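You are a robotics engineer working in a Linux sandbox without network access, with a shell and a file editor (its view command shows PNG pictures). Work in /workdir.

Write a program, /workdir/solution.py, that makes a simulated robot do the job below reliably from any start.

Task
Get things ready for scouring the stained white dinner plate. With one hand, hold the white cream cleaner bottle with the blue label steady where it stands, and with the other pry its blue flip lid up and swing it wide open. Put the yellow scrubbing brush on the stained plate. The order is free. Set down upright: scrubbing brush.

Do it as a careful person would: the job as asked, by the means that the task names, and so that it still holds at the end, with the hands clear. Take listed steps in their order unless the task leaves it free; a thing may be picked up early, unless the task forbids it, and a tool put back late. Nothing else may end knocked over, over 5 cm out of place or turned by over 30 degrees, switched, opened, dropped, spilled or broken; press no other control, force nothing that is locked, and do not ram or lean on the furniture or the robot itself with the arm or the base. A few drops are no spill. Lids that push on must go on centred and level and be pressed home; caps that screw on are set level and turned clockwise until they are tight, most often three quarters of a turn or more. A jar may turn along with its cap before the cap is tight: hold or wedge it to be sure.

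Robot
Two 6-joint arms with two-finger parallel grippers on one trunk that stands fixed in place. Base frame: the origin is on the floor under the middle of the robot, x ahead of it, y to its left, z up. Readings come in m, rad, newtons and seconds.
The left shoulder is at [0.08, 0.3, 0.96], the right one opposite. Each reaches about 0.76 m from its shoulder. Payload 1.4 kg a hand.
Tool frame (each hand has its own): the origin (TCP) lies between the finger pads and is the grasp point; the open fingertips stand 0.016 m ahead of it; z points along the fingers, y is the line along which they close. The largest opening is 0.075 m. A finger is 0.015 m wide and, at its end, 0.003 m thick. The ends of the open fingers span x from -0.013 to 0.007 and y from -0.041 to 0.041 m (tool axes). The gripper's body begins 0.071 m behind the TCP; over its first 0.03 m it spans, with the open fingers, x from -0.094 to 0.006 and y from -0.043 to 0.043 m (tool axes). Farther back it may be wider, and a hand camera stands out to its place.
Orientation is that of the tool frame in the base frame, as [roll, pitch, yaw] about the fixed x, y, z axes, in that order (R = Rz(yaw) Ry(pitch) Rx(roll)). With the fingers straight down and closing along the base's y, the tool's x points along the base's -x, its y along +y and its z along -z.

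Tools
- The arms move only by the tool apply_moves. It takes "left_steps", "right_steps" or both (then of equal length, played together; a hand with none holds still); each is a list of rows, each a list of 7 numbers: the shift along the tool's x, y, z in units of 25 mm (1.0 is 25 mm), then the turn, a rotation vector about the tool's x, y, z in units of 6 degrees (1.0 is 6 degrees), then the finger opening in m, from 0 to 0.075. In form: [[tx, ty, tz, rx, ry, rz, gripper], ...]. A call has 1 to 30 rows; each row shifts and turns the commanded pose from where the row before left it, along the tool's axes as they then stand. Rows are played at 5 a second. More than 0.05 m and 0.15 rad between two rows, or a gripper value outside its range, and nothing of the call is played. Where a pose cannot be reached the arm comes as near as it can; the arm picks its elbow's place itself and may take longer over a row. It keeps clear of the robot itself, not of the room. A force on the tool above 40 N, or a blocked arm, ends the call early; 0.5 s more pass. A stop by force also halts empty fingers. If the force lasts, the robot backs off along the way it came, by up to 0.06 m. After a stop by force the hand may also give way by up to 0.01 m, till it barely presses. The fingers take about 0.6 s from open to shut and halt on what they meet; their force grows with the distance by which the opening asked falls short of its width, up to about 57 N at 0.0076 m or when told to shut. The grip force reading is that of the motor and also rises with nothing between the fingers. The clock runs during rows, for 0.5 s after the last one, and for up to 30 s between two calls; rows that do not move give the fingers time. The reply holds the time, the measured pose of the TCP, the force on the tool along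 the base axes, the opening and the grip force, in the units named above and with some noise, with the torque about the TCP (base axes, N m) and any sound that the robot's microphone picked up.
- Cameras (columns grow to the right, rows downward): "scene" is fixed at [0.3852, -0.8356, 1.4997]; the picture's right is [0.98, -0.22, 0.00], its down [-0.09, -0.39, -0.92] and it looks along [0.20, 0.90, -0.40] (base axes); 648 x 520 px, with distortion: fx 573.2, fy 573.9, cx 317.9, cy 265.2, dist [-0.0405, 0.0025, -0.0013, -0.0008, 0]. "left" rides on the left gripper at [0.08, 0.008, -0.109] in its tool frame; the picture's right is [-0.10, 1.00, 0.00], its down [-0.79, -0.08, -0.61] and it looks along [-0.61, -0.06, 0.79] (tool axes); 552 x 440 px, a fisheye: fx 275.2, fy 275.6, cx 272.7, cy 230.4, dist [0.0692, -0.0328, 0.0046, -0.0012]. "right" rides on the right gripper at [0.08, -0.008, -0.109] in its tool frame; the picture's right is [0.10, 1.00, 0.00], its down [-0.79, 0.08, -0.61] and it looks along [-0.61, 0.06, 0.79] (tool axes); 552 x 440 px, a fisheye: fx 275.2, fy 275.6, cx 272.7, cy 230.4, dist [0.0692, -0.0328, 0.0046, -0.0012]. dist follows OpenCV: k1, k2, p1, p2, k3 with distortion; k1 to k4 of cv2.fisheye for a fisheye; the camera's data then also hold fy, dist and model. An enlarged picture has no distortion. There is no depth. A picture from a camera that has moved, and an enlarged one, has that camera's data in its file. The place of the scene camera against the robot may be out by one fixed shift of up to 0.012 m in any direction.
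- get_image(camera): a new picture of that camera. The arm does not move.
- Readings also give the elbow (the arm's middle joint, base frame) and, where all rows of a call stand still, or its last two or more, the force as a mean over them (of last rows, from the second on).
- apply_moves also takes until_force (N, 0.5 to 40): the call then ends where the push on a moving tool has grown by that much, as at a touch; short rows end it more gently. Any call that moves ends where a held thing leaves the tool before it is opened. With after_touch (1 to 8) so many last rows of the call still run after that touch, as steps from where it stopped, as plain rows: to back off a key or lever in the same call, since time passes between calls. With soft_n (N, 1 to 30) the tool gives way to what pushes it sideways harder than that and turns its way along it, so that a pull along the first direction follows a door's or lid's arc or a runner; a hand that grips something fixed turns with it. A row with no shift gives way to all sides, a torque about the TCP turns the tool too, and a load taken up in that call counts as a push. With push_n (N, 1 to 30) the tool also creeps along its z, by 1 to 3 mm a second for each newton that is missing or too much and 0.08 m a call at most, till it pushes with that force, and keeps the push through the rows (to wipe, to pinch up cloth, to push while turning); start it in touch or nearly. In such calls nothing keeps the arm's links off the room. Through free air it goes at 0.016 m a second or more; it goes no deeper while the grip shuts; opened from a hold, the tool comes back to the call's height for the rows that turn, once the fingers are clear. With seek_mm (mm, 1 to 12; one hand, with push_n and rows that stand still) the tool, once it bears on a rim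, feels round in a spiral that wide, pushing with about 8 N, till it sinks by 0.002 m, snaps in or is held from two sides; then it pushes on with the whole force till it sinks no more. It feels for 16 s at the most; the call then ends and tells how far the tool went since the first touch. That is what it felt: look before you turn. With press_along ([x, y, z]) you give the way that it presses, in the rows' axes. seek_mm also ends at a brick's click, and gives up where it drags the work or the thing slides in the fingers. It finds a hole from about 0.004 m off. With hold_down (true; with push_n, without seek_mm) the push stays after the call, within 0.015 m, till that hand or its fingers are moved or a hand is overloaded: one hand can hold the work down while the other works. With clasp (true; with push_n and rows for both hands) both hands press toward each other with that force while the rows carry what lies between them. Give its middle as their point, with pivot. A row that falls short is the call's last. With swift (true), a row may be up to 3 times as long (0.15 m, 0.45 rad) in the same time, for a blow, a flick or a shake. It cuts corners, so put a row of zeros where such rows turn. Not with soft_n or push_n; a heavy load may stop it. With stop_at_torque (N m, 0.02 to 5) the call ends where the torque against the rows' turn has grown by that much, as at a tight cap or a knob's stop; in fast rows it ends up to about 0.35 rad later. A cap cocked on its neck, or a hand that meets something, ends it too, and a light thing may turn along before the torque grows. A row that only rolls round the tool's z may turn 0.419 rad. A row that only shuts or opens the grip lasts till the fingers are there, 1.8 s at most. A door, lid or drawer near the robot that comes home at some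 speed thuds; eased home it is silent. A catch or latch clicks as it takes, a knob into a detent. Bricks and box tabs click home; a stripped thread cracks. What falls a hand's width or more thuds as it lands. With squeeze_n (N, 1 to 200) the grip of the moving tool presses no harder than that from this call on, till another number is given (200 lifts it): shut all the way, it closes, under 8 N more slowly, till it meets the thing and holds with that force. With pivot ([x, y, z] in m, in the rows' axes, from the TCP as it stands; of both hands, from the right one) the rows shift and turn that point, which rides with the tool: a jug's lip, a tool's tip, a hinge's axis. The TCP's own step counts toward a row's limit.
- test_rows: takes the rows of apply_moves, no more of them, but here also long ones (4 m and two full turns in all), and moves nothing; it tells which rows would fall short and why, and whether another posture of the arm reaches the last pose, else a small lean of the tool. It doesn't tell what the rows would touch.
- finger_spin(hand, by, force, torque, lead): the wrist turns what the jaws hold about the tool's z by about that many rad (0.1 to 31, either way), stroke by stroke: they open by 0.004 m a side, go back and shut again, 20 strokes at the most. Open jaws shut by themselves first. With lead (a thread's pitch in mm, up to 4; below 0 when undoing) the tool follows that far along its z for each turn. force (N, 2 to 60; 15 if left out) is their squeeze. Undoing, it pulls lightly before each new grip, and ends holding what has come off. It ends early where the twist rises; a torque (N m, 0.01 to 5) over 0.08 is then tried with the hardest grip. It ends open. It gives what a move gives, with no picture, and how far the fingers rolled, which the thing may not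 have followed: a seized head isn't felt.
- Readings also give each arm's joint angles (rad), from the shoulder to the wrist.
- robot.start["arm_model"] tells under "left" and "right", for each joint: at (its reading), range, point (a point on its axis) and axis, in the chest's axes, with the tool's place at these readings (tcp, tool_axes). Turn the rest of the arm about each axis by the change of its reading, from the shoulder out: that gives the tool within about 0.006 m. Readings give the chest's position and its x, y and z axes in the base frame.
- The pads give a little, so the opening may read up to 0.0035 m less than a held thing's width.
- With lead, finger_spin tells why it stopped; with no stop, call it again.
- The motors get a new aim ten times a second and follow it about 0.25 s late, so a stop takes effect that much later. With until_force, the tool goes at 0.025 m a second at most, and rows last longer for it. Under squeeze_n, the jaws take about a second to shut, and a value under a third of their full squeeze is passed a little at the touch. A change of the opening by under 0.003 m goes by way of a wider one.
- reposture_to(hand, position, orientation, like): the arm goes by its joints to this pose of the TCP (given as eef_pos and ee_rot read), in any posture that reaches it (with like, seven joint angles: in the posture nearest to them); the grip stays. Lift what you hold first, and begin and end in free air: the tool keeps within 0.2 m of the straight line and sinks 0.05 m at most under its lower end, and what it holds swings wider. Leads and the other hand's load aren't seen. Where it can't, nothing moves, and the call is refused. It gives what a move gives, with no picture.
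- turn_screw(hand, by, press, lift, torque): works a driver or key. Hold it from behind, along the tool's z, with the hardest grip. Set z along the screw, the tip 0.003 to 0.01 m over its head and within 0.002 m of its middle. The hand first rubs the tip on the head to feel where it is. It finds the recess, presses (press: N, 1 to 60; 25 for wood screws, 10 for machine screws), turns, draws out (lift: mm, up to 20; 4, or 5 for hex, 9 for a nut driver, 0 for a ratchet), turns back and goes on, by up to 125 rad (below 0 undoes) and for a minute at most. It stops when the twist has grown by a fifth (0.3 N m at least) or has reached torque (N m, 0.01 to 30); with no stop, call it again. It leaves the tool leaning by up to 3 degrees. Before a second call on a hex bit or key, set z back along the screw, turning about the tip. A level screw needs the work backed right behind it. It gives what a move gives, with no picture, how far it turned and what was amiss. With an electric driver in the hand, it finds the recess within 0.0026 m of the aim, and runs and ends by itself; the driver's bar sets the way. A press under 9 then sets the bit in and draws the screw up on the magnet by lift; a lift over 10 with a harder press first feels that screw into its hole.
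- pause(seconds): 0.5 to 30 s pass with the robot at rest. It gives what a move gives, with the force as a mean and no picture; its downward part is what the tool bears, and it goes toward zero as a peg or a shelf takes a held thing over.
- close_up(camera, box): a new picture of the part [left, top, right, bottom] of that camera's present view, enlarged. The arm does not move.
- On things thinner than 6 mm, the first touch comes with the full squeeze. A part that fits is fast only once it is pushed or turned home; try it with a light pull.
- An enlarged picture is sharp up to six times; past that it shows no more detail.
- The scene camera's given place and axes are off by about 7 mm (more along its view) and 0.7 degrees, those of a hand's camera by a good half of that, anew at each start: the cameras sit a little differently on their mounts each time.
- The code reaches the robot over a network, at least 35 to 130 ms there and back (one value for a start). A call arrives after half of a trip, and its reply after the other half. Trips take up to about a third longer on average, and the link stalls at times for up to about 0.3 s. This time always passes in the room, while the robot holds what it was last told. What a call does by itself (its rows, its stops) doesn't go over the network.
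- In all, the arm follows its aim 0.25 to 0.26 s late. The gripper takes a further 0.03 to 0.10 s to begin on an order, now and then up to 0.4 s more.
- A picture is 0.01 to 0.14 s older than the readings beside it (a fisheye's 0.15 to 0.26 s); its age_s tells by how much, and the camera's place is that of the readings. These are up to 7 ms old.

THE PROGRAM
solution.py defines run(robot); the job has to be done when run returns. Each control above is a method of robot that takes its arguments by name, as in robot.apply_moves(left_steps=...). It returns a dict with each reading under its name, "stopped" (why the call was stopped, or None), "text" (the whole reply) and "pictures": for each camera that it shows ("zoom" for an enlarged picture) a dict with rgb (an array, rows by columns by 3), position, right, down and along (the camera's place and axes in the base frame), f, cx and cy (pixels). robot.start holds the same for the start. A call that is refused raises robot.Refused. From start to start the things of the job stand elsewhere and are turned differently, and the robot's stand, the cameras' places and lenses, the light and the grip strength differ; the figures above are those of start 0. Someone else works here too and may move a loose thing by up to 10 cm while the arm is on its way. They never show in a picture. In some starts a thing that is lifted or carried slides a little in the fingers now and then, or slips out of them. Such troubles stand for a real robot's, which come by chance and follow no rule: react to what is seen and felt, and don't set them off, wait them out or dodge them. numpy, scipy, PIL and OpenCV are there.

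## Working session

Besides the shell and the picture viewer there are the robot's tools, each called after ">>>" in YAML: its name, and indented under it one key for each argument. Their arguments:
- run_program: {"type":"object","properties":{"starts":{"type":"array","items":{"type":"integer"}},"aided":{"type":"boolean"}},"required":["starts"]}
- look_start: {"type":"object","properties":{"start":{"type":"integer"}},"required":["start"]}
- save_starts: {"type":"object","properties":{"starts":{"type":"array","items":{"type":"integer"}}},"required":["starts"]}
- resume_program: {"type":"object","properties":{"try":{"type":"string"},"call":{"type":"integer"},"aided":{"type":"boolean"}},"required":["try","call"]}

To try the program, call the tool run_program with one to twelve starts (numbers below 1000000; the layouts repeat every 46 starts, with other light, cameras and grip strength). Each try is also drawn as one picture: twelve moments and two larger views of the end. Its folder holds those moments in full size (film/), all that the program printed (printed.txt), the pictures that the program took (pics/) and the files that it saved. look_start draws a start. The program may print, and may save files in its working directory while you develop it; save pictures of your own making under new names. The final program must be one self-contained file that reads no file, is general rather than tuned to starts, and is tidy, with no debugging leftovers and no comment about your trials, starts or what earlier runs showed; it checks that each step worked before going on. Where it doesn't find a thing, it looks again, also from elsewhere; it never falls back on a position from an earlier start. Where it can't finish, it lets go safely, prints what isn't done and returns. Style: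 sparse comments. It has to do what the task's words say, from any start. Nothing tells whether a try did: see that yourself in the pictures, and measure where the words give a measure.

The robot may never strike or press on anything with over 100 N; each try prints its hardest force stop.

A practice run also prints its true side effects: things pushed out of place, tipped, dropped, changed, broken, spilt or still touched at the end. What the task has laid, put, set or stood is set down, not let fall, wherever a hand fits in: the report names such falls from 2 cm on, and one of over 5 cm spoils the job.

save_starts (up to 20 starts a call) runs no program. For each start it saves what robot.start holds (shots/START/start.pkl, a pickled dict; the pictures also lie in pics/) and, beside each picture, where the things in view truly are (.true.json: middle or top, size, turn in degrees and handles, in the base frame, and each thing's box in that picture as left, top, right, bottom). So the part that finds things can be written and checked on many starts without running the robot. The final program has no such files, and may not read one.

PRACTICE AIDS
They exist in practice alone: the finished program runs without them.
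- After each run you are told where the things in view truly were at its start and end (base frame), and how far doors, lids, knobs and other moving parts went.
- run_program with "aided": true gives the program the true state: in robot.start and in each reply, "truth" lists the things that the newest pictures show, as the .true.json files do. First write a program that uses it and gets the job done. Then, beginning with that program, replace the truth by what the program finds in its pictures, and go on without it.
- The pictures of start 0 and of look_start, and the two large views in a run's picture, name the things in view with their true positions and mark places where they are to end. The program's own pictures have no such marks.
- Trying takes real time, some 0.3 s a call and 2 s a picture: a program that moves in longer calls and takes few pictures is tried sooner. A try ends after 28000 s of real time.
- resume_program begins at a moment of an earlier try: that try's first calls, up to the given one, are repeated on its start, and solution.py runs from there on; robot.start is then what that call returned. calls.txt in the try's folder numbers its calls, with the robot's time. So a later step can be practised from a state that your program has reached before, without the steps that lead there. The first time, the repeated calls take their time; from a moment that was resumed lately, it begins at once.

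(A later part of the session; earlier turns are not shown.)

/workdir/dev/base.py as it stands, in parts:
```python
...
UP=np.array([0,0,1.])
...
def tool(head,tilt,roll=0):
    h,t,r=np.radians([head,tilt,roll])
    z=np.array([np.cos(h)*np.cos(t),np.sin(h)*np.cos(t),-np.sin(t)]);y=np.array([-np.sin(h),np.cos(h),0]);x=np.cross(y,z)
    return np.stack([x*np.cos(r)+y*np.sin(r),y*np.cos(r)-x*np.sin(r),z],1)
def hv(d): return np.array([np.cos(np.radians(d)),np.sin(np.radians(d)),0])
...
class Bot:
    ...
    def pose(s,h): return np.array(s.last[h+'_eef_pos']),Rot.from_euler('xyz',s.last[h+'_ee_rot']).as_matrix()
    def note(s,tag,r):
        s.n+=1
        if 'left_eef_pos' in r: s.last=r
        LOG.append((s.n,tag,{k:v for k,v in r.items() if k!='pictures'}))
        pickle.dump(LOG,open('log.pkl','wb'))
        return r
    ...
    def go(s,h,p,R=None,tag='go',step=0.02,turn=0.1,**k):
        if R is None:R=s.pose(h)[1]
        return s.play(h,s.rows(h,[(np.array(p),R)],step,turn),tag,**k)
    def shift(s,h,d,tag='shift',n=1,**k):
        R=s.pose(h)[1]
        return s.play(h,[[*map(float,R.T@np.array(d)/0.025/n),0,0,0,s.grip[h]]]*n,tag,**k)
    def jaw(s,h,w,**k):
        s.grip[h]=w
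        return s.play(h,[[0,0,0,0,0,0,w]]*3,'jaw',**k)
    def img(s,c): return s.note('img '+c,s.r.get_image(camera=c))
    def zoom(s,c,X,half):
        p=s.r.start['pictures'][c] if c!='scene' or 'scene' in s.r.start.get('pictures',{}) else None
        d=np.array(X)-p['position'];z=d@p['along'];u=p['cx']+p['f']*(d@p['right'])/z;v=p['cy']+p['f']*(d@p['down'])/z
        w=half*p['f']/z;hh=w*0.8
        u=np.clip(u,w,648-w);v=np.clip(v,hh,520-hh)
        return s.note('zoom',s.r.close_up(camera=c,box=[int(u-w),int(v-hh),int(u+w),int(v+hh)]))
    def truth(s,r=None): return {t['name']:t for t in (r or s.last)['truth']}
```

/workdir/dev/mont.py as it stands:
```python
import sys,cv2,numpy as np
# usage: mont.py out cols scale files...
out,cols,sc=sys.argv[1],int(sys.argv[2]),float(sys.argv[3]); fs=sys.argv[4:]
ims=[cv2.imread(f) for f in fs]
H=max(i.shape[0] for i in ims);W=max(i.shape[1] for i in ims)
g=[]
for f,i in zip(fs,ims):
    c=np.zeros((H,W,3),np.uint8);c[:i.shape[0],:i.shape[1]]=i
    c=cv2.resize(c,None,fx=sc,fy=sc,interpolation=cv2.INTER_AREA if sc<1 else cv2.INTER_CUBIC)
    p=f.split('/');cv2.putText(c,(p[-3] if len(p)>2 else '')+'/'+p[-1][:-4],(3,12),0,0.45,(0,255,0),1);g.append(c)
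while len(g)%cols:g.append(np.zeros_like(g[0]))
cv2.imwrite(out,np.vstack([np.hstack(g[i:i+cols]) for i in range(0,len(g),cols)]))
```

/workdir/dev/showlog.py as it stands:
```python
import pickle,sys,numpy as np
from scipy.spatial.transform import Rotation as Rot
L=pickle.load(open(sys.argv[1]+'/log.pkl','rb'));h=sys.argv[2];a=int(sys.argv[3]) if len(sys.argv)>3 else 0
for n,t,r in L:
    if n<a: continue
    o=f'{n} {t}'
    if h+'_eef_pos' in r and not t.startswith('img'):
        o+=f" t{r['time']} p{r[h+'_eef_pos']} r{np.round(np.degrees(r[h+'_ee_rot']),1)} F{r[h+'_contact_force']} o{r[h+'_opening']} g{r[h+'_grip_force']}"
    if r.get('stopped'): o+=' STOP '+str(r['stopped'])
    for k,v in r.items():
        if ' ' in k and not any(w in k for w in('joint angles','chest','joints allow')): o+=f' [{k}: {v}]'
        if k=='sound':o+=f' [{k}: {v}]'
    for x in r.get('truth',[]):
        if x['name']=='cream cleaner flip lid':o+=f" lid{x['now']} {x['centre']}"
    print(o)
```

View /workdir/dev/m.png

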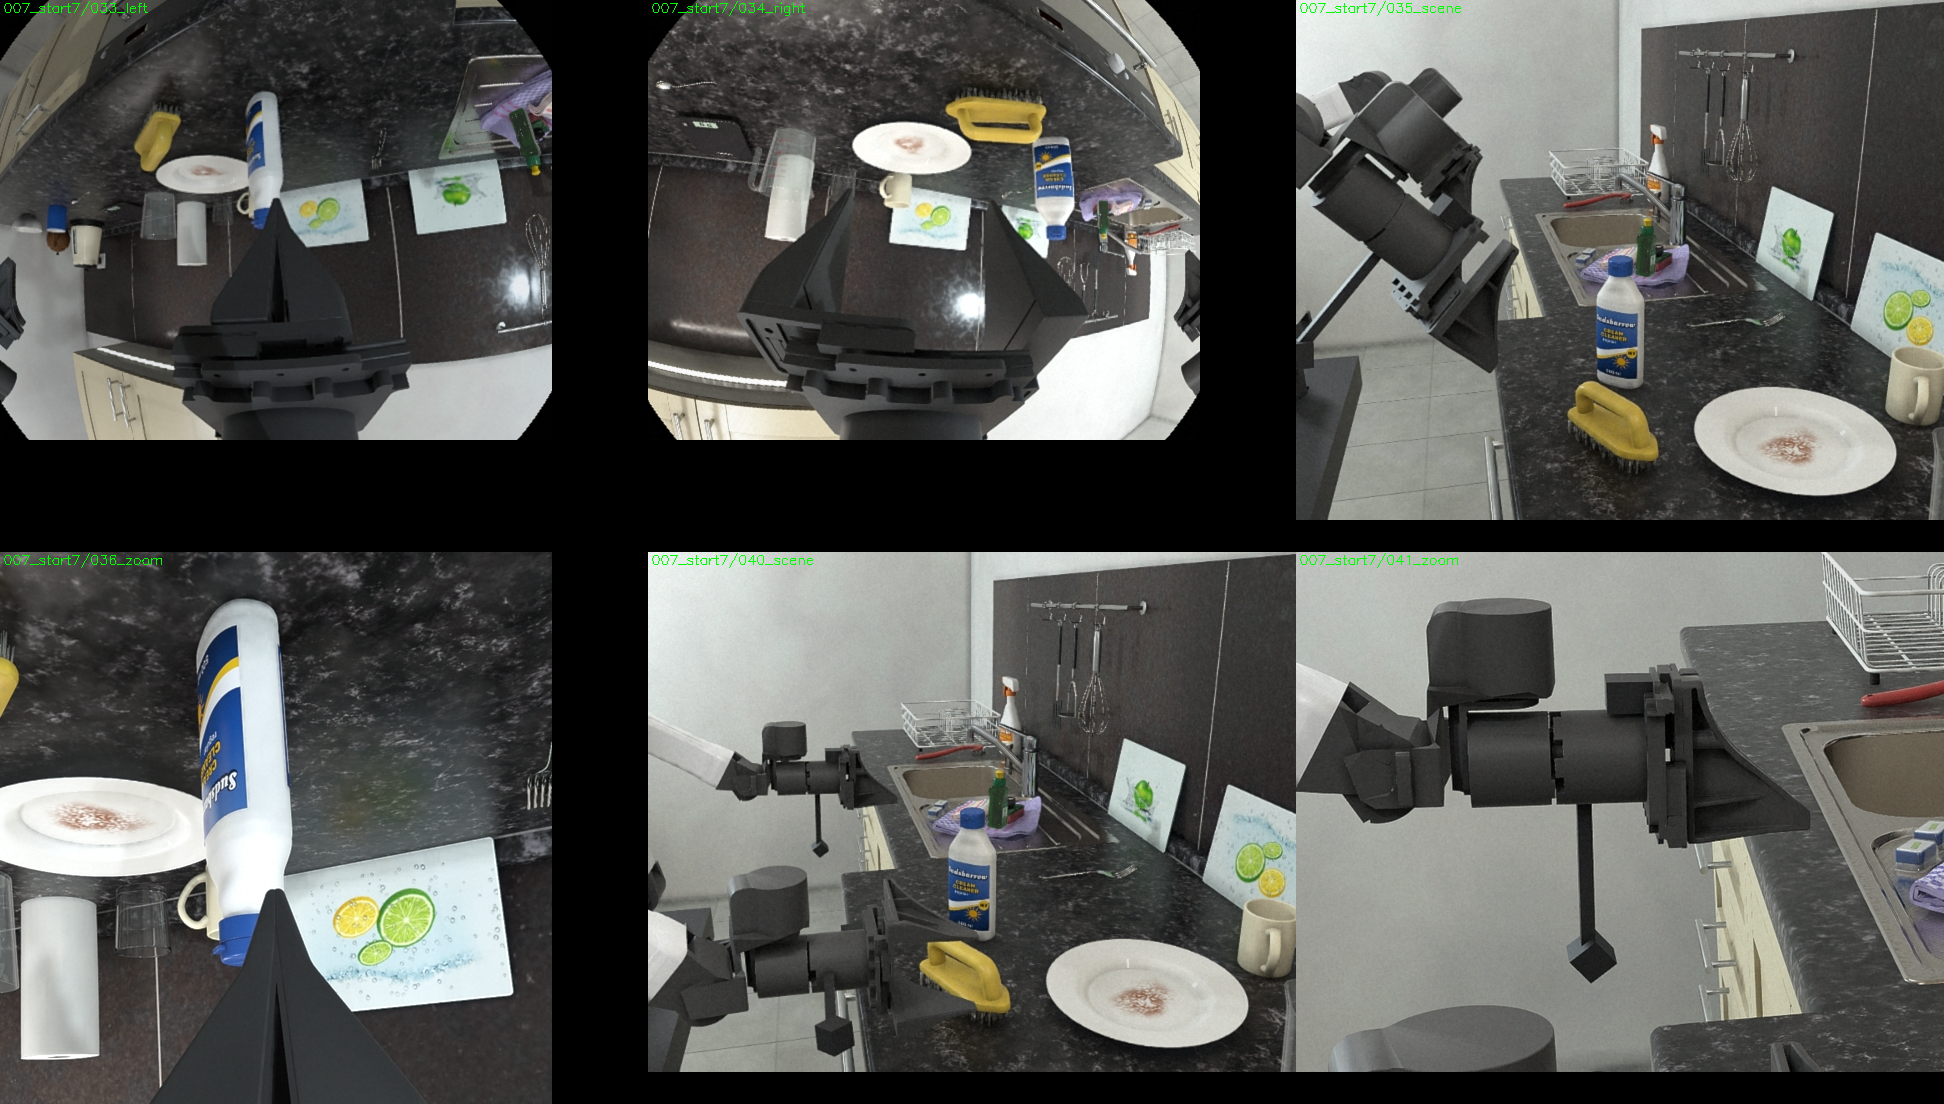

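```bash
cd /workdir; python3 - <<'E'
s=open('dev/base.py').read()
s=s.replace('''        p=s.r.start['pictures'][c] if c!='scene' or 'scene' in s.r.start.get('pictures',{}) else None
''','''        if c!='scene':
            P,R=s.pose(c);sg=1 if c=='left' else -1
            cam=P+R@[0.08,0.008*sg,-0.109];d=R.T@(np.array(X)-cam)
            v3=np.array([d@[-0.1*sg,1,0],d@[-0.79,-0.08*sg,-0.61],d@[-0.61,-0.06*sg,0.79]])
            th=np.arctan2(np.hypot(*v3[:2]),v3[2]);u,v=np.array([272.7,230.4])+275*th*(1+0.06*th*th)*v3[:2]/np.hypot(*v3[:2])
            w=min(half*275/np.linalg.norm(d),270);hh=w*0.8;u=np.clip(u,w,552-w);v=np.clip(v,hh,440-hh)
            return s.note('zoom',s.r.close_up(camera=c,box=[int(u-w),int(v-hh),int(u+w),int(v+hh)]))
        if s.scene is None: s.scene=s.img('scene')['pictures']['scene']
        p=s.scene
''').replace("s.n=0\n","s.n=0;s.scene=robot.start.get('pictures',{}).get('scene')\n")
s+='''    def ready(s):
        for h,g in(('left',1),('right',-1)):
            p,R=s.pose(h)
            s.go(h,[0.27,p[1],1.0]);s.go(h,[0.36,0.3*g,1.17],tool(-20*g,40))
    def fine(s,h,p,R,**k):
        s.go(h,p,R,**k);s.go(h,p,R)
'''
open('dev/base.py','w').write(s)
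E
cat dev/base.py > solution.py; cat >> solution.py <<'E'
def run(robot):
    b=Bot(robot);T=b.truth()
    c=np.array(T['cream cleaner']['centre']);c[2]=0;yaw=T['cream cleaner']['yaw'];n=hv(yaw-90)
    b.ready()
    a=hv(yaw);R=tool(yaw,20)
    b.fine('left',c-0.10*a+UP*0.995,R)
    b.img('left')
    b.fine('left',c-0.012*a+UP*0.99,R)
    b.img('left')
    b.jaw('left',0,squeeze_n=30)
    b.jaw('right',0)
    R=tool(yaw+90,0)
    b.fine('right',c+0.10*n+UP*1.10,R)
    b.img('right')
    b.fine('right',c+0.05*n+UP*1.097,R)
    b.zoom('right',c+UP*1.1,0.06);b.zoom('scene',c+UP*1.1,0.06);b.img('scene');b.img('left')
E
```

```text
(no output)
```

>>> run_program:
  starts: [7]
  aided: true

```text
start 7: the program ran to its end; ended at 29 s after 21 calls; force stops 0; side effects: cream cleaner is still touched; picture: runs/008_start7/film.png
truly, at the start (base frame, m): cream cleaner middle [0.62, 0.137, 1.003], turned -43.0 degrees; cream cleaner flip lid middle [0.62, 0.137, 1.11], turned to -0.0 degrees (shut 0.0, open 150.0); scrubbing brush middle [0.565, -0.057, 0.942], turned -62.0 degrees; dinner plate middle [0.805, -0.113, 0.912], turned -2.0 degrees; dishwasher power button middle [0.445, 0.23, 0.771], slid to -0.0 (shut 0.0, open 0.002); dishwasher program dial middle [0.436, 0.17, 0.777], turned to 0.0 degrees (shut 0.0, open 240.0); dishwasher start button middle [0.445, -0.11, 0.771], slid to -0.0 (shut 0.0, open 0.002); middle cupboard drawer middle [0.656, -0.436, 0.771], slid to 0.0 (shut 0.0, open 0.473)
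truly, at the end (base frame, m): cream cleaner middle [0.621, 0.138, 1.003], turned -43.0 degrees; cream cleaner flip lid middle [0.621, 0.138, 1.11], turned to -0.0 degrees (shut 0.0, open 150.0); scrubbing brush middle [0.565, -0.057, 0.942], turned -62.0 degrees; dinner plate middle [0.805, -0.113, 0.912], turned -2.0 degrees; fork middle [0.9, 0.32, 0.911], turned -10.0 degrees
truly, parts that move: cream cleaner flip lid turns from 0 (shut) to 150 (open) degrees: -0 at the start, -0 to -0 on the way, -0 at the end; dishwasher power button slides from 0 (shut) to 2 (open) mm: -0 at the start, -0 to -0 on the way, -0 at the end; dishwasher program dial turns from 0 (shut) to 240 (open) degrees: 0 at the start, 0 to 0 on the way, 0 at the end; dishwasher start button slides from 0 (shut) to 2 (open) mm: -0 at the start, -0 to -0 on the way, -0 at the end; middle cupboard drawer slides from 0 (shut) to 473 (open) mm: 0 at the start, 0 to 0 on the way, 0 at the end
```

```bash
cd /workdir; d=$(ls -d runs/* | tail -1); python3 dev/showlog.py $d left 5 | head -8;python3 dev/showlog.py $d right 12; tail -5 $d/calls.txt; python3 dev/mont.py dev/m.png 3 0.9 $(ls $d/pics/*.png | tail -6)
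```

```text
5 go t12.9 p[0.549, 0.2072, 1.0032] r[177.5  70.3 135. ] F[-8.3, 0.7, -1.4] o0.075 g0.0 lid-0.0 [0.62, 0.137, 1.11]
6 go t13.8 p[0.5512, 0.2052, 1.0029] r[176.9  71.  134. ] F[-2.4, 0.4, 1.8] o0.075 g0.1 lid-0.0 [0.62, 0.137, 1.11]
7 img left lid-0.0 [0.62, 0.137, 1.11]
8 go t15.6 p[0.6075, 0.1421, 0.9874] r[-177.9   70.2  138.1] F[-8.1, 0.3, -1.0] o0.075 g0.0 lid-0.0 [0.62, 0.137, 1.11]
9 go t16.4 p[0.6102, 0.144, 0.9889] r[-178.8   69.9  138.2] F[-2.3, 0.6, -1.4] o0.075 g0.0 lid-0.0 [0.62, 0.137, 1.11]
10 img left lid-0.0 [0.62, 0.137, 1.11]
11 jaw t19.0 p[0.6109, 0.1436, 0.9915] r[-179.3   70.2  137.3] F[-2.8, 0.9, 1.2] o0.0462 g30.4 [left_mean force: [-2.85, 0.6, 0.53]] [right_mean force: [0.11, 0.67, -1.71]] lid-0.0 [0.621, 0.138, 1.11]
12 jaw t20.7 p[0.6109, 0.1436, 0.9915] r[-179.3   70.2  137.3] F[-1.9, 0.8, 0.3] o0.0462 g30.7 [left_mean force: [-2.47, 0.13, 0.66]] [right_mean force: [-0.08, 0.58, -1.23]] lid-0.0 [0.621, 0.138, 1.11]
12 jaw t20.7 p[0.3573, -0.299, 1.1724] r[ 180.    50.  -159.9] F[-0.4, 0.7, -2.1] o0.0 g36.5 [left_mean force: [-2.47, 0.13, 0.66]] [right_mean force: [-0.08, 0.58, -1.23]] lid-0.0 [0.621, 0.138, 1.11]
13 go t25.5 p[0.5511, 0.0593, 1.1065] r[-105.5   89.5  -58.9] F[0.4, -0.8, 1.4] o0.0 g36.1 lid-0.0 [0.621, 0.138, 1.11]
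14 go t26.4 p[0.5531, 0.0641, 1.1001] r[-43.1  89.6   3.9] F[-2.1, -1.3, 1.8] o0.0 g35.9 lid-0.0 [0.621, 0.138, 1.11]
15 img right lid-0.0 [0.621, 0.138, 1.11]
16 go t27.7 p[0.5857, 0.1032, 1.1025] r[-11.8  89.1  35.7] F[-8.9, -6.5, -2.2] o0.0 g36.1 lid-0.0 [0.621, 0.138, 1.11]
17 go t28.6 p[0.5866, 0.1023, 1.1023] r[-8.5 89.1 38.6] F[0.0, 0.1, 1.1] o0.0 g36.4 lid-0.0 [0.621, 0.138, 1.11]
18 zoom [2.64 times; it has an f, cx and cy of its own: ] lid-0.0 [0.621, 0.138, 1.11]
19 zoom [8.53 times; it has an f, cx and cy of its own: ] lid-0.0 [0.621, 0.138, 1.11]
20 img scene lid-0.0 [0.621, 0.138, 1.11]
21 img left lid-0.0 [0.621, 0.138, 1.11]
17 28.6 s apply_moves
18 28.7 s close_up
19 28.9 s close_up
20 29.0 s get_image
21 29.2 s get_image
```

View /workdir/dev/m.png

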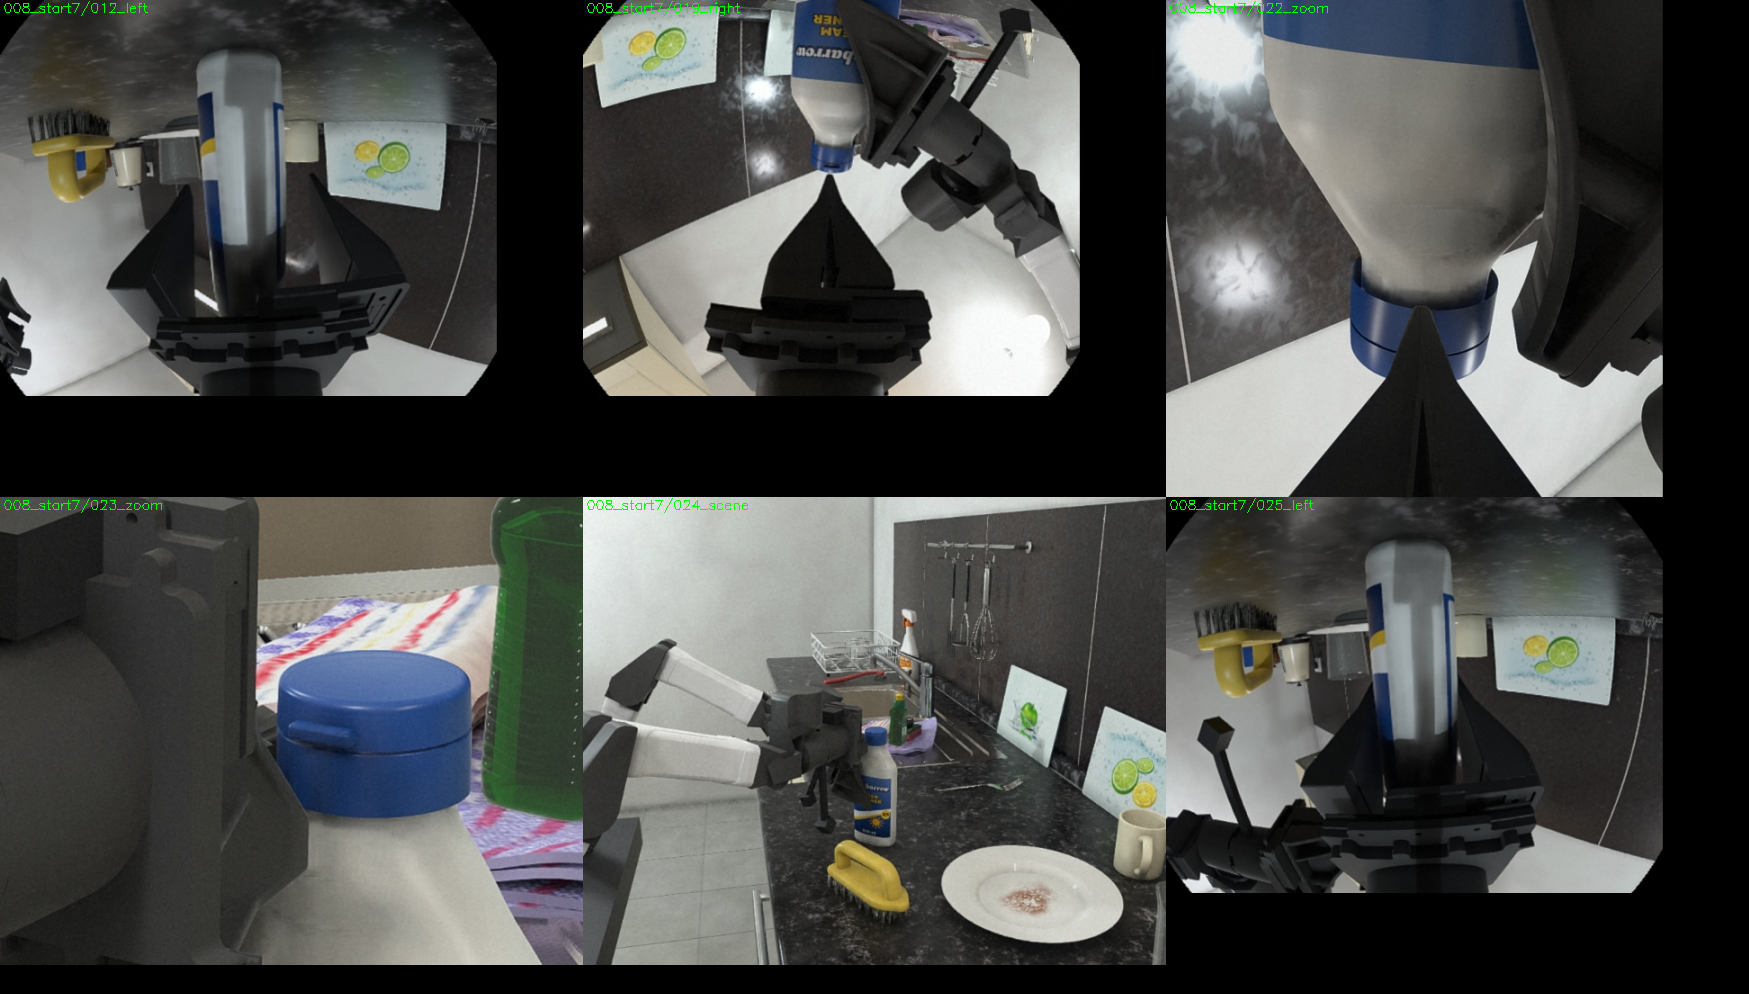

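```bash
cd /workdir; cat dev/base.py > solution.py; cat >> solution.py <<'E'
def run(robot):
    b=Bot(robot);b.grip={'left':0,'right':0};b.img('scene');T=b.truth()
    c=np.array(T['cream cleaner']['centre']);c[2]=0;yaw=T['cream cleaner']['yaw'];n=hv(yaw-90)
    b.shift('right',-UP*0.003)
    for i in range(9): b.shift('right',-n*0.002,'in')
    b.zoom('right',c+UP*1.1,0.04)
    for i in range(24):
        b.shift('right',UP*0.002,'up')
        if i%5==4:b.zoom('right',c+UP*1.11,0.05)
    b.zoom('scene',c+UP*1.1,0.06)
E
```

```text
(no output)
```

>>> resume_program:
  try: "runs/008_start7"
  call: 17
  aided: true

```text
start 7: the program ran to its end; ended at 59 s after 42 calls; force stops 0; side effects: cream cleaner is still touched; cream cleaner lid is still touched; picture: runs/009_start7/film.png
truly, at the start (base frame, m): cream cleaner middle [0.62, 0.137, 1.003], turned -43.0 degrees; cream cleaner flip lid middle [0.62, 0.137, 1.11], turned to -0.0 degrees (shut 0.0, open 150.0); scrubbing brush middle [0.565, -0.057, 0.942], turned -62.0 degrees; dinner plate middle [0.805, -0.113, 0.912], turned -2.0 degrees; dishwasher power button middle [0.445, 0.23, 0.771], slid to -0.0 (shut 0.0, open 0.002); dishwasher program dial middle [0.436, 0.17, 0.777], turned to 0.0 degrees (shut 0.0, open 240.0); dishwasher start button middle [0.445, -0.11, 0.771], slid to -0.0 (shut 0.0, open 0.002); middle cupboard drawer middle [0.656, -0.436, 0.771], slid to 0.0 (shut 0.0, open 0.473)
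truly, at the end (base frame, m): cream cleaner middle [0.623, 0.14, 1.003], turned -43.0 degrees; cream cleaner flip lid middle [0.624, 0.141, 1.111], turned to 0.3 degrees (shut 0.0, open 150.0); scrubbing brush middle [0.565, -0.057, 0.942], turned -62.0 degrees; dinner plate middle [0.805, -0.113, 0.912], turned -2.0 degrees; dishwasher power button middle [0.445, 0.23, 0.771], slid to -0.0 (shut 0.0, open 0.002); fork middle [0.9, 0.32, 0.911], turned -10.0 degrees; dishwasher start button middle [0.445, -0.11, 0.771], slid to -0.0 (shut 0.0, open 0.002)
truly, parts that move: cream cleaner flip lid turns from 0 (shut) to 150 (open) degrees: -0 at the start, -0 to 0.3 on the way, 0.3 at the end; dishwasher power button slides from 0 (shut) to 2 (open) mm: -0 at the start, -0 to -0 on the way, -0 at the end; dishwasher program dial turns from 0 (shut) to 240 (open) degrees: 0 at the start, 0 to 0 on the way, 0 at the end; dishwasher start button slides from 0 (shut) to 2 (open) mm: -0 at the start, -0 to -0 on the way, -0 at the end; middle cupboard drawer slides from 0 (shut) to 473 (open) mm: 0 at the start, 0 to 0 on the way, 0 at the end
```

```bash
cd /workdir; d=$(ls -d runs/* | tail -1); python3 dev/showlog.py $d right | grep -v zoom | sed 's/ r\[[^]]*\]//; s/ o0.0 g[0-9.]*//'; python3 dev/mont.py dev/m.png 3 0.7 $(ls $d/pics/*.png | tail -6)
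```

```text
1 img scene lid-0.0 [0.621, 0.138, 1.11]
2 shift t29.6 p[0.5855, 0.1019, 1.0965] F[3.4, 1.2, 2.3] lid-0.0 [0.621, 0.138, 1.11]
3 in t30.4 p[0.5862, 0.1024, 1.0932] F[-4.8, -3.1, -1.0] lid-0.0 [0.621, 0.138, 1.11]
4 in t31.3 p[0.5875, 0.103, 1.0933] F[-4.5, -3.5, -1.9] lid-0.0 [0.622, 0.138, 1.11]
5 in t32.1 p[0.589, 0.1042, 1.0933] F[-6.0, -4.2, -0.9] lid-0.0 [0.622, 0.138, 1.11]
6 in t33.0 p[0.5897, 0.1051, 1.0936] F[-5.7, -4.3, -2.4] lid-0.0 [0.622, 0.138, 1.11]
7 in t33.8 p[0.5914, 0.1064, 1.093] F[-6.4, -4.2, -1.4] lid-0.0 [0.622, 0.138, 1.11]
8 in t34.7 p[0.5933, 0.1079, 1.0923] F[-6.7, -4.7, -1.4] lid-0.0 [0.622, 0.138, 1.11]
9 in t35.5 p[0.5954, 0.1093, 1.0927] F[-8.1, -5.9, -1.8] lid-0.0 [0.622, 0.138, 1.11]
10 in t36.4 p[0.5966, 0.1105, 1.0936] F[-7.5, -5.1, -2.2] lid-0.0 [0.622, 0.138, 1.11]
11 in t37.3 p[0.5978, 0.1119, 1.0945] F[-0.5, -0.8, 0.5] lid-0.0 [0.623, 0.14, 1.111]
13 up t38.3 p[0.5977, 0.1121, 1.0945] F[-5.5, -4.4, -1.9] lid-0.0 [0.623, 0.14, 1.111]
14 up t39.2 p[0.5978, 0.112, 1.0948] F[-3.8, -3.6, -0.9] lid-0.0 [0.623, 0.14, 1.111]
15 up t40.0 p[0.5981, 0.1124, 1.0967] F[-4.8, -4.1, -0.9] lid-0.0 [0.623, 0.14, 1.111]
16 up t40.9 p[0.5979, 0.1122, 1.0978] F[-5.6, -4.4, -2.4] lid-0.0 [0.623, 0.14, 1.111]
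17 up t41.7 p[0.5976, 0.1126, 1.0979] F[-4.9, -3.4, -2.0] lid-0.0 [0.623, 0.14, 1.111]
19 up t42.7 p[0.5975, 0.1124, 1.0981] F[-4.6, -4.3, -2.4] lid-0.0 [0.623, 0.14, 1.111]
20 up t43.5 p[0.5974, 0.1125, 1.0982] F[-6.0, -4.7, -1.8] lid-0.0 [0.623, 0.14, 1.111]
21 up t44.4 p[0.5972, 0.1125, 1.0985] F[-5.4, -4.6, -2.8] lid-0.0 [0.623, 0.14, 1.111]
22 up t45.2 p[0.5971, 0.1124, 1.0987] F[-5.5, -4.1, -2.6] lid-0.0 [0.623, 0.14, 1.111]
23 up t46.1 p[0.5969, 0.1123, 1.0988] F[-5.7, -4.7, -2.7] lid-0.0 [0.623, 0.14, 1.111]
25 up t47.1 p[0.5966, 0.1124, 1.099] F[-6.1, -4.1, -3.3] lid-0.0 [0.623, 0.14, 1.111]
26 up t47.9 p[0.5969, 0.1124, 1.0991] F[-6.7, -5.3, -3.2] lid-0.0 [0.623, 0.14, 1.111]
27 up t48.8 p[0.597, 0.1125, 1.0993] F[-6.8, -5.5, -3.4] lid-0.0 [0.623, 0.14, 1.111]
28 up t49.6 p[0.5968, 0.1125, 1.0995] F[-5.9, -4.1, -3.0] lid-0.0 [0.623, 0.14, 1.111]
29 up t50.5 p[0.5966, 0.1119, 1.0995] F[-6.0, -4.1, -3.9] lid-0.0 [0.623, 0.14, 1.111]
31 up t51.5 p[0.5969, 0.1123, 1.1038] F[-5.9, -3.4, -3.0] lid-0.0 [0.624, 0.14, 1.111]
32 up t52.3 p[0.5972, 0.1124, 1.1069] F[-3.7, -1.9, -2.9] lid-0.0 [0.624, 0.141, 1.111]
33 up t53.2 p[0.598, 0.1118, 1.1131] F[-3.8, -2.3, -4.0] lid-0.0 [0.624, 0.141, 1.111]
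34 up t54.0 p[0.5977, 0.1127, 1.1137] F[-4.6, -3.0, -3.5] lid0.1 [0.624, 0.141, 1.111]
35 up t54.9 p[0.5975, 0.1122, 1.1145] F[-5.4, -3.9, -2.2] lid0.2 [0.624, 0.141, 1.111]
37 up t55.9 p[0.5969, 0.1121, 1.1155] F[-5.0, -4.7, -3.5] lid0.2 [0.624, 0.141, 1.111]
38 up t56.8 p[0.5967, 0.1121, 1.1156] F[-6.9, -4.8, -4.7] lid0.2 [0.624, 0.141, 1.111]
39 up t57.6 p[0.5964, 0.1119, 1.1158] F[-6.8, -5.6, -3.9] lid0.2 [0.624, 0.141, 1.111]
40 up t58.4 p[0.5966, 0.1118, 1.1162] F[-2.2, -2.1, -2.0] lid0.2 [0.624, 0.141, 1.111]
41 img scene lid0.2 [0.624, 0.141, 1.111]
```

View /workdir/dev/m.png

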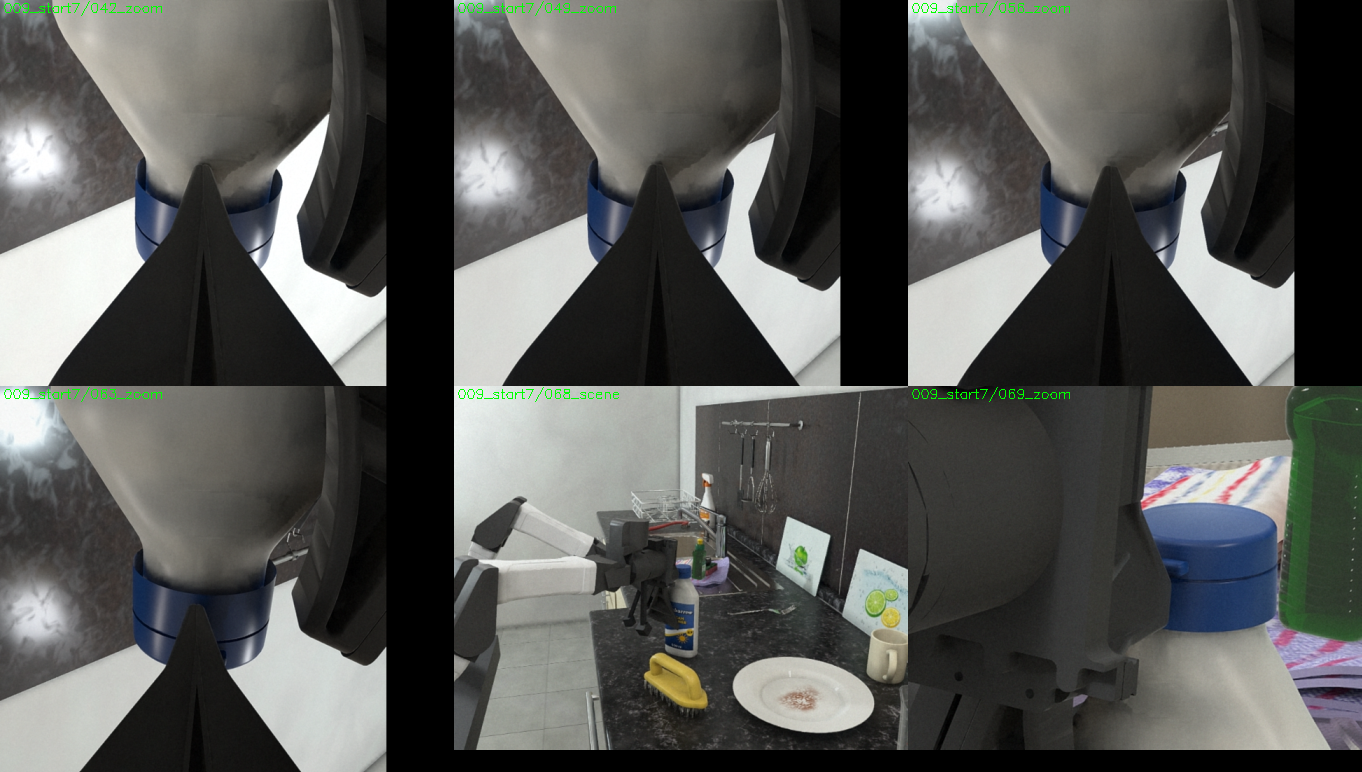

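```bash
cd /workdir; tail -4 runs/009_start7/calls.txt; cat dev/base.py > solution.py; cat >> solution.py <<'E'
def run(robot):
    b=Bot(robot);b.grip={'left':0,'right':0};b.img('scene');T=b.truth()
    c=np.array(T['cream cleaner']['centre']);c[2]=0;yaw=T['cream cleaner']['yaw'];n=hv(yaw-90)
    for i in range(14):
        b.shift('right',UP*0.004,'up')
        b.note('pause',robot.pause(seconds=0.5))
        if i%3==2:b.zoom('right',c+UP*1.11,0.05)
    b.zoom('scene',c+UP*1.1,0.06)
E
```

```text
56 57.6 s apply_moves
57 58.4 s apply_moves
58 58.6 s get_image
59 58.7 s close_up
```

>>> resume_program:
  try: "runs/009_start7"
  call: 57
  aided: true

```text
start 7: the program ran to its end; ended at 88 s after 35 calls; force stops 0; side effects: cream cleaner is still touched; picture: runs/010_start7/film.png
truly, at the start (base frame, m): cream cleaner middle [0.62, 0.137, 1.003], turned -43.0 degrees; cream cleaner flip lid middle [0.62, 0.137, 1.11], turned to -0.0 degrees (shut 0.0, open 150.0); scrubbing brush middle [0.565, -0.057, 0.942], turned -62.0 degrees; dinner plate middle [0.805, -0.113, 0.912], turned -2.0 degrees; dishwasher power button middle [0.445, 0.23, 0.771], slid to -0.0 (shut 0.0, open 0.002); dishwasher program dial middle [0.436, 0.17, 0.777], turned to 0.0 degrees (shut 0.0, open 240.0); dishwasher start button middle [0.445, -0.11, 0.771], slid to -0.0 (shut 0.0, open 0.002); middle cupboard drawer middle [0.656, -0.436, 0.771], slid to 0.0 (shut 0.0, open 0.473)
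truly, at the end (base frame, m): cream cleaner middle [0.623, 0.14, 1.003], turned -43.0 degrees; cream cleaner flip lid middle [0.625, 0.142, 1.111], turned to -0.0 degrees (shut 0.0, open 150.0); scrubbing brush middle [0.565, -0.057, 0.942], turned -62.0 degrees; dinner plate middle [0.805, -0.113, 0.912], turned -2.0 degrees; fork middle [0.9, 0.32, 0.911], turned -10.0 degrees
truly, parts that move: cream cleaner flip lid turns from 0 (shut) to 150 (open) degrees: -0 at the start, -0 to 0.4 on the way, -0 at the end; dishwasher power button slides from 0 (shut) to 2 (open) mm: -0 at the start, -0 to -0 on the way, -0 at the end; dishwasher program dial turns from 0 (shut) to 240 (open) degrees: 0 at the start, 0 to 0 on the way, 0 at the end; dishwasher start button slides from 0 (shut) to 2 (open) mm: -0 at the start, -0 to -0 on the way, -0 at the end; middle cupboard drawer slides from 0 (shut) to 473 (open) mm: 0 at the start, 0 to 0 on the way, 0 at the end
```

```bash
cd /workdir; d=$(ls -d runs/* | tail -1); python3 dev/showlog.py $d right | grep -v zoom | sed 's/ o0.0 g[0-9.]*//'; python3 dev/mont.py dev/m.png 3 0.7 $(ls $d/pics/*.png | tail -6)
```

```text
1 img scene lid0.2 [0.624, 0.141, 1.111]
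2 up t59.5 p[0.596, 0.1114, 1.1163] r[ 163.6   85.5 -149.4] F[-7.0, -6.3, -3.8] lid0.3 [0.624, 0.141, 1.111]
3 pause t60.6 p[0.596, 0.1115, 1.1163] r[ 163.5   85.5 -149.5] F[-6.5, -4.5, -4.6] [left_mean force: [-1.57, 0.09, 0.92]] [right_mean force: [-6.62, -5.18, -4.24]] lid0.3 [0.624, 0.141, 1.111]
4 up t61.5 p[0.5954, 0.1108, 1.1168] r[ 164.    84.9 -149. ] F[-6.8, -5.3, -5.9] lid0.3 [0.624, 0.141, 1.111]
5 pause t62.6 p[0.5954, 0.1109, 1.1169] r[ 164.    84.9 -149. ] F[-7.1, -5.5, -3.8] [left_mean force: [-1.49, 0.21, 0.9]] [right_mean force: [-6.99, -5.3, -4.99]] lid0.4 [0.624, 0.142, 1.111]
6 up t63.4 p[0.5969, 0.1119, 1.1361] r[ 160.9   87.3 -152.1] F[-5.3, -4.2, -2.2] lid-0.0 [0.625, 0.142, 1.111]
7 pause t64.6 p[0.5972, 0.112, 1.1384] r[ 159.5   87.8 -153.5] F[-2.3, -2.2, -0.8] [left_mean force: [-1.14, 0.02, 0.62]] [right_mean force: [-2.52, -1.81, -1.21]] lid-0.0 [0.624, 0.142, 1.111]
9 up t65.6 p[0.5978, 0.1118, 1.1485] r[ 150.6   88.9 -162.5] F[-9.2, -5.9, -4.5] lid-0.0 [0.625, 0.142, 1.111]
10 pause t66.7 p[0.5974, 0.1123, 1.1489] r[ 149.8   89.  -163.2] F[-3.1, -3.3, -3.0] [left_mean force: [-1.2, 0.37, 0.77]] [right_mean force: [-3.98, -2.94, -2.36]] lid-0.0 [0.625, 0.142, 1.111]
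11 up t67.5 p[0.5967, 0.1124, 1.1591] r[102.3  89.7 149.3] F[-5.1, -4.1, -1.8] lid-0.0 [0.625, 0.142, 1.111]
12 pause t68.7 p[0.5967, 0.1124, 1.1592] r[ 99.8  89.7 146.8] F[-3.6, -3.1, -2.3] [left_mean force: [-1.44, -0.06, 0.54]] [right_mean force: [-4.31, -3.36, -2.11]] lid-0.0 [0.625, 0.142, 1.111]
13 up t69.5 p[0.5966, 0.1116, 1.1629] r[111.5  89.6 158.5] F[-8.7, -5.9, -4.4] lid-0.0 [0.625, 0.142, 1.111]
14 pause t70.7 p[0.5965, 0.1116, 1.1631] r[107.5  89.7 154.6] F[-5.6, -4.3, -3.2] [left_mean force: [-1.26, 0.14, 1.09]] [right_mean force: [-5.83, -4.24, -2.89]] lid-0.0 [0.625, 0.142, 1.111]
16 up t71.7 p[0.5967, 0.1106, 1.1687] r[ 79.5  89.7 126.4] F[-12.1, -8.3, -6.0] lid-0.0 [0.625, 0.142, 1.111]
17 pause t72.8 p[0.5958, 0.1115, 1.1691] r[ 70.1  89.7 117.1] F[-6.5, -4.7, -2.9] [left_mean force: [-1.36, 0.13, 0.76]] [right_mean force: [-6.1, -4.36, -3.09]] lid-0.0 [0.625, 0.142, 1.111]
18 up t73.8 p[0.5956, 0.1116, 1.1735] r[ 62.8  89.7 109.9] F[-11.4, -8.6, -6.0] lid-0.0 [0.625, 0.142, 1.111]
19 pause t74.9 p[0.5957, 0.1115, 1.1738] r[ 57.6  89.7 104.7] F[-6.4, -3.9, -2.9] [left_mean force: [-1.39, 0.19, 0.88]] [right_mean force: [-6.1, -4.52, -3.2]] lid-0.0 [0.625, 0.142, 1.111]
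20 up t75.7 p[0.5957, 0.1118, 1.1763] r[ 78.8  89.7 125.9] F[-11.9, -8.8, -5.7] lid-0.0 [0.625, 0.142, 1.111]
21 pause t76.9 p[0.5958, 0.1118, 1.1765] r[ 71.4  89.7 118.5] F[-5.9, -4.8, -3.6] [left_mean force: [-1.17, 0.11, 0.85]] [right_mean force: [-6.37, -4.62, -3.33]] lid-0.0 [0.625, 0.142, 1.111]
23 up t77.9 p[0.5953, 0.1112, 1.1809] r[ 70.5  89.7 117.6] F[-5.9, -5.0, -3.4] lid-0.0 [0.625, 0.142, 1.111]
24 pause t79.0 p[0.5953, 0.1113, 1.1809] r[ 68.8  89.7 115.8] F[-5.7, -4.0, -3.3] [left_mean force: [-0.82, 0.33, 1.09]] [right_mean force: [-5.72, -4.15, -3.26]] lid-0.0 [0.625, 0.142, 1.111]
25 up t79.9 p[0.5955, 0.1109, 1.1854] r[ 72.5  89.7 119.5] F[-11.0, -8.6, -6.2] lid-0.0 [0.625, 0.142, 1.111]
26 pause t81.0 p[0.5954, 0.111, 1.1857] r[ 65.5  89.7 112.5] F[-6.3, -5.1, -3.3] [left_mean force: [-1.24, 0.29, 0.77]] [right_mean force: [-6.37, -4.67, -3.67]] lid-0.0 [0.625, 0.142, 1.111]
27 up t81.9 p[0.5956, 0.1113, 1.1892] r[ 61.   89.7 108. ] F[-6.4, -3.1, -3.0] lid-0.0 [0.625, 0.142, 1.111]
28 pause t83.0 p[0.5956, 0.1114, 1.1892] r[ 60.2  89.7 107.2] F[-5.8, -4.6, -2.2] [left_mean force: [-0.85, -0.16, 0.62]] [right_mean force: [-6.08, -4.32, -3.69]] lid-0.0 [0.625, 0.142, 1.111]
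30 up t84.0 p[0.5949, 0.1116, 1.1931] r[ 56.3  89.7 103.3] F[-3.6, -2.6, -2.5] lid-0.0 [0.625, 0.142, 1.111]
31 pause t85.1 p[0.595, 0.1115, 1.1931] r[ 55.2  89.7 102.2] F[-6.4, -4.9, -3.5] [left_mean force: [-1.01, 0.11, 0.76]] [right_mean force: [-6.2, -4.65, -3.38]] lid-0.0 [0.625, 0.142, 1.111]
32 up t86.0 p[0.5957, 0.1117, 1.1982] r[48.5 89.6 95.5] F[0.2, 0.3, -0.3] lid-0.0 [0.625, 0.142, 1.111]
33 pause t87.1 p[0.5958, 0.1117, 1.198] r[51.5 89.7 98.6] F[-1.2, -1.8, -0.9] [left_mean force: [-1.16, 0.59, 0.72]] [right_mean force: [-1.97, -1.75, -1.09]] lid-0.0 [0.625, 0.142, 1.111]
34 img scene lid-0.0 [0.625, 0.142, 1.111]
```

View /workdir/dev/m.png

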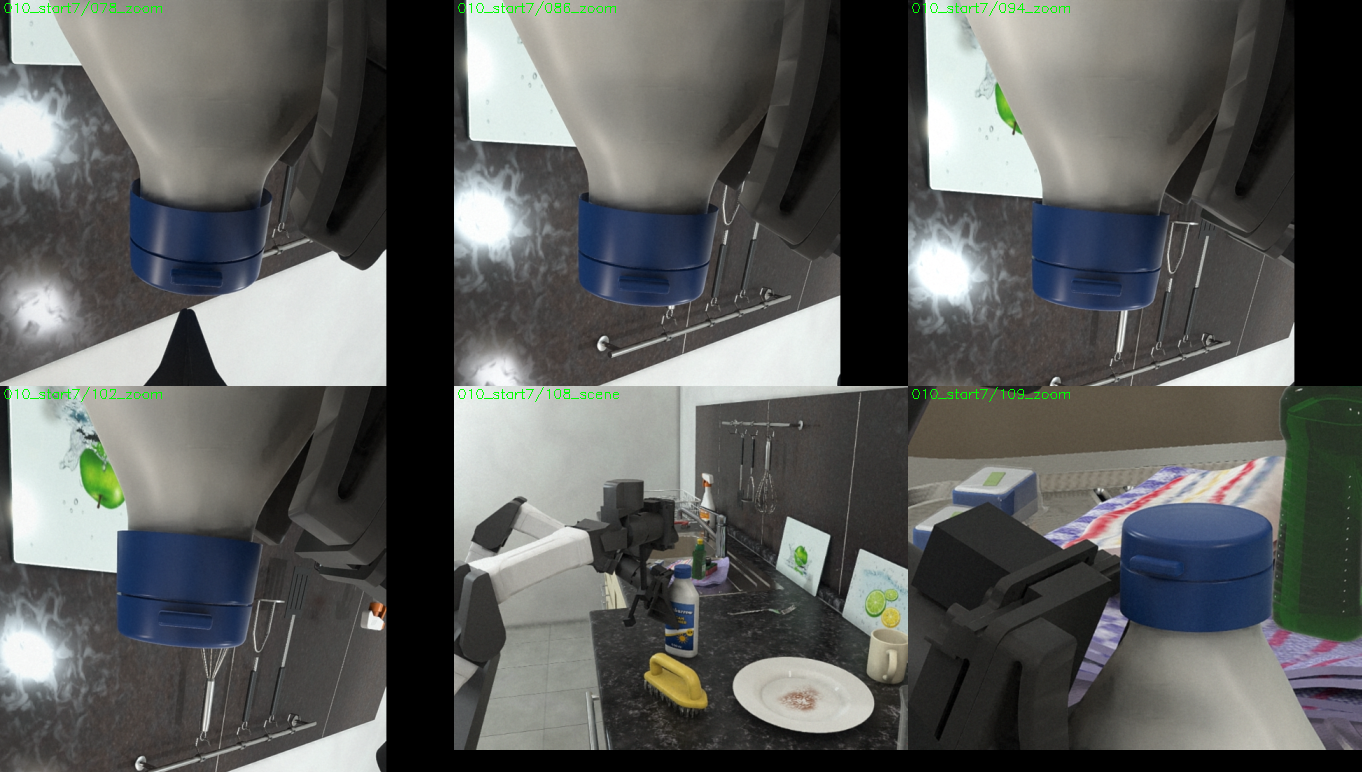

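```bash
cd /workdir; python3 - <<'E'
import pickle
L=pickle.load(open('runs/007_start7/log.pkl','rb'))
print([l for l in L if l[0]==33][0][2]['text'].split('right_eef')[1][:700])
E
cat dev/base.py > solution.py; cat >> solution.py <<'E'
def run(robot):
    b=Bot(robot);b.grip={'left':0.075,'right':0.075};b.img('scene');T=b.truth()
    c=np.array(T['cream cleaner']['centre']);c[2]=0;yaw=T['cream cleaner']['yaw'];n=hv(yaw-90)
    a=hv(yaw);R=tool(yaw,12)
    b.fine('left',c-0.018*a+UP*1.0,R)
    b.jaw('left',0,squeeze_n=40)
    b.shift('left',-UP*0.02,n=3)
    R=tool(yaw+90,0,90)
    b.go('right',c+0.12*n+UP*(1.107+0.0375),R)
    b.fine('right',c+0.07*n+UP*(1.107+0.0375),R)
    b.zoom('right',c+0.02*n+UP*1.1,0.07);b.zoom('scene',c+UP*1.1,0.1);b.img('right')
E
```

```text
_pos: [0.5023, -0.2967, 1.1026]
right_ee_rot: [-1.559, 0.002, -1.564]
right_contact_force: [-0.5, 1.0, 3.1]
right_torque: [0.03, 0.1, -0.02]
right_opening: 0.075
right_grip_force: 0.1
right_joint angles: [0.166, -0.134, 0.0, 2.449, -0.756, 1.73, -1.571]
right_elbow: [0.0451, -0.3031, 1.2219]
right joints allow a turn about the tool's z of: [3.491, -0.349]
chest position: [0.0, 0.0, 0.9599]
chest axes: [[1.0, 0.0, 0.0], [0.0, 1.0, 0.0], [0.0, 0.0, 1.0]]
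```

>>> resume_program:
  try: "runs/008_start7"
  call: 6
  aided: true

```text
start 7: the program ran to its end; ended at 27 s after 12 calls; force stops 0; side effects: cream cleaner is still touched; picture: runs/011_start7/film.png
truly, at the start (base frame, m): cream cleaner middle [0.62, 0.137, 1.003], turned -43.0 degrees; cream cleaner flip lid middle [0.62, 0.137, 1.11], turned to -0.0 degrees (shut 0.0, open 150.0); scrubbing brush middle [0.565, -0.057, 0.942], turned -62.0 degrees; dinner plate middle [0.805, -0.113, 0.912], turned -2.0 degrees; dishwasher power button middle [0.445, 0.23, 0.771], slid to -0.0 (shut 0.0, open 0.002); dishwasher program dial middle [0.436, 0.17, 0.777], turned to 0.0 degrees (shut 0.0, open 240.0); dishwasher start button middle [0.445, -0.11, 0.771], slid to -0.0 (shut 0.0, open 0.002); middle cupboard drawer middle [0.656, -0.436, 0.771], slid to 0.0 (shut 0.0, open 0.473)
truly, at the end (base frame, m): cream cleaner middle [0.625, 0.137, 1.003], turned -44.0 degrees; cream cleaner flip lid middle [0.625, 0.136, 1.11], turned to -0.0 degrees (shut 0.0, open 150.0); scrubbing brush middle [0.565, -0.057, 0.942], turned -62.0 degrees; dinner plate middle [0.805, -0.113, 0.912], turned -2.0 degrees; dishwasher power button middle [0.445, 0.23, 0.771], slid to -0.0 (shut 0.0, open 0.002); fork middle [0.9, 0.32, 0.911], turned -10.0 degrees; dishwasher start button middle [0.445, -0.11, 0.771], slid to -0.0 (shut 0.0, open 0.002)
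truly, parts that move: cream cleaner flip lid turns from 0 (shut) to 150 (open) degrees: -0 at the start, -0 to -0 on the way, -0 at the end; dishwasher power button slides from 0 (shut) to 2 (open) mm: -0 at the start, -0 to -0 on the way, -0 at the end; dishwasher program dial turns from 0 (shut) to 240 (open) degrees: 0 at the start, 0 to 0 on the way, 0 at the end; dishwasher start button slides from 0 (shut) to 2 (open) mm: -0 at the start, -0 to -0 on the way, -0 at the end; middle cupboard drawer slides from 0 (shut) to 473 (open) mm: 0 at the start, 0 to 0 on the way, 0 at the end
```

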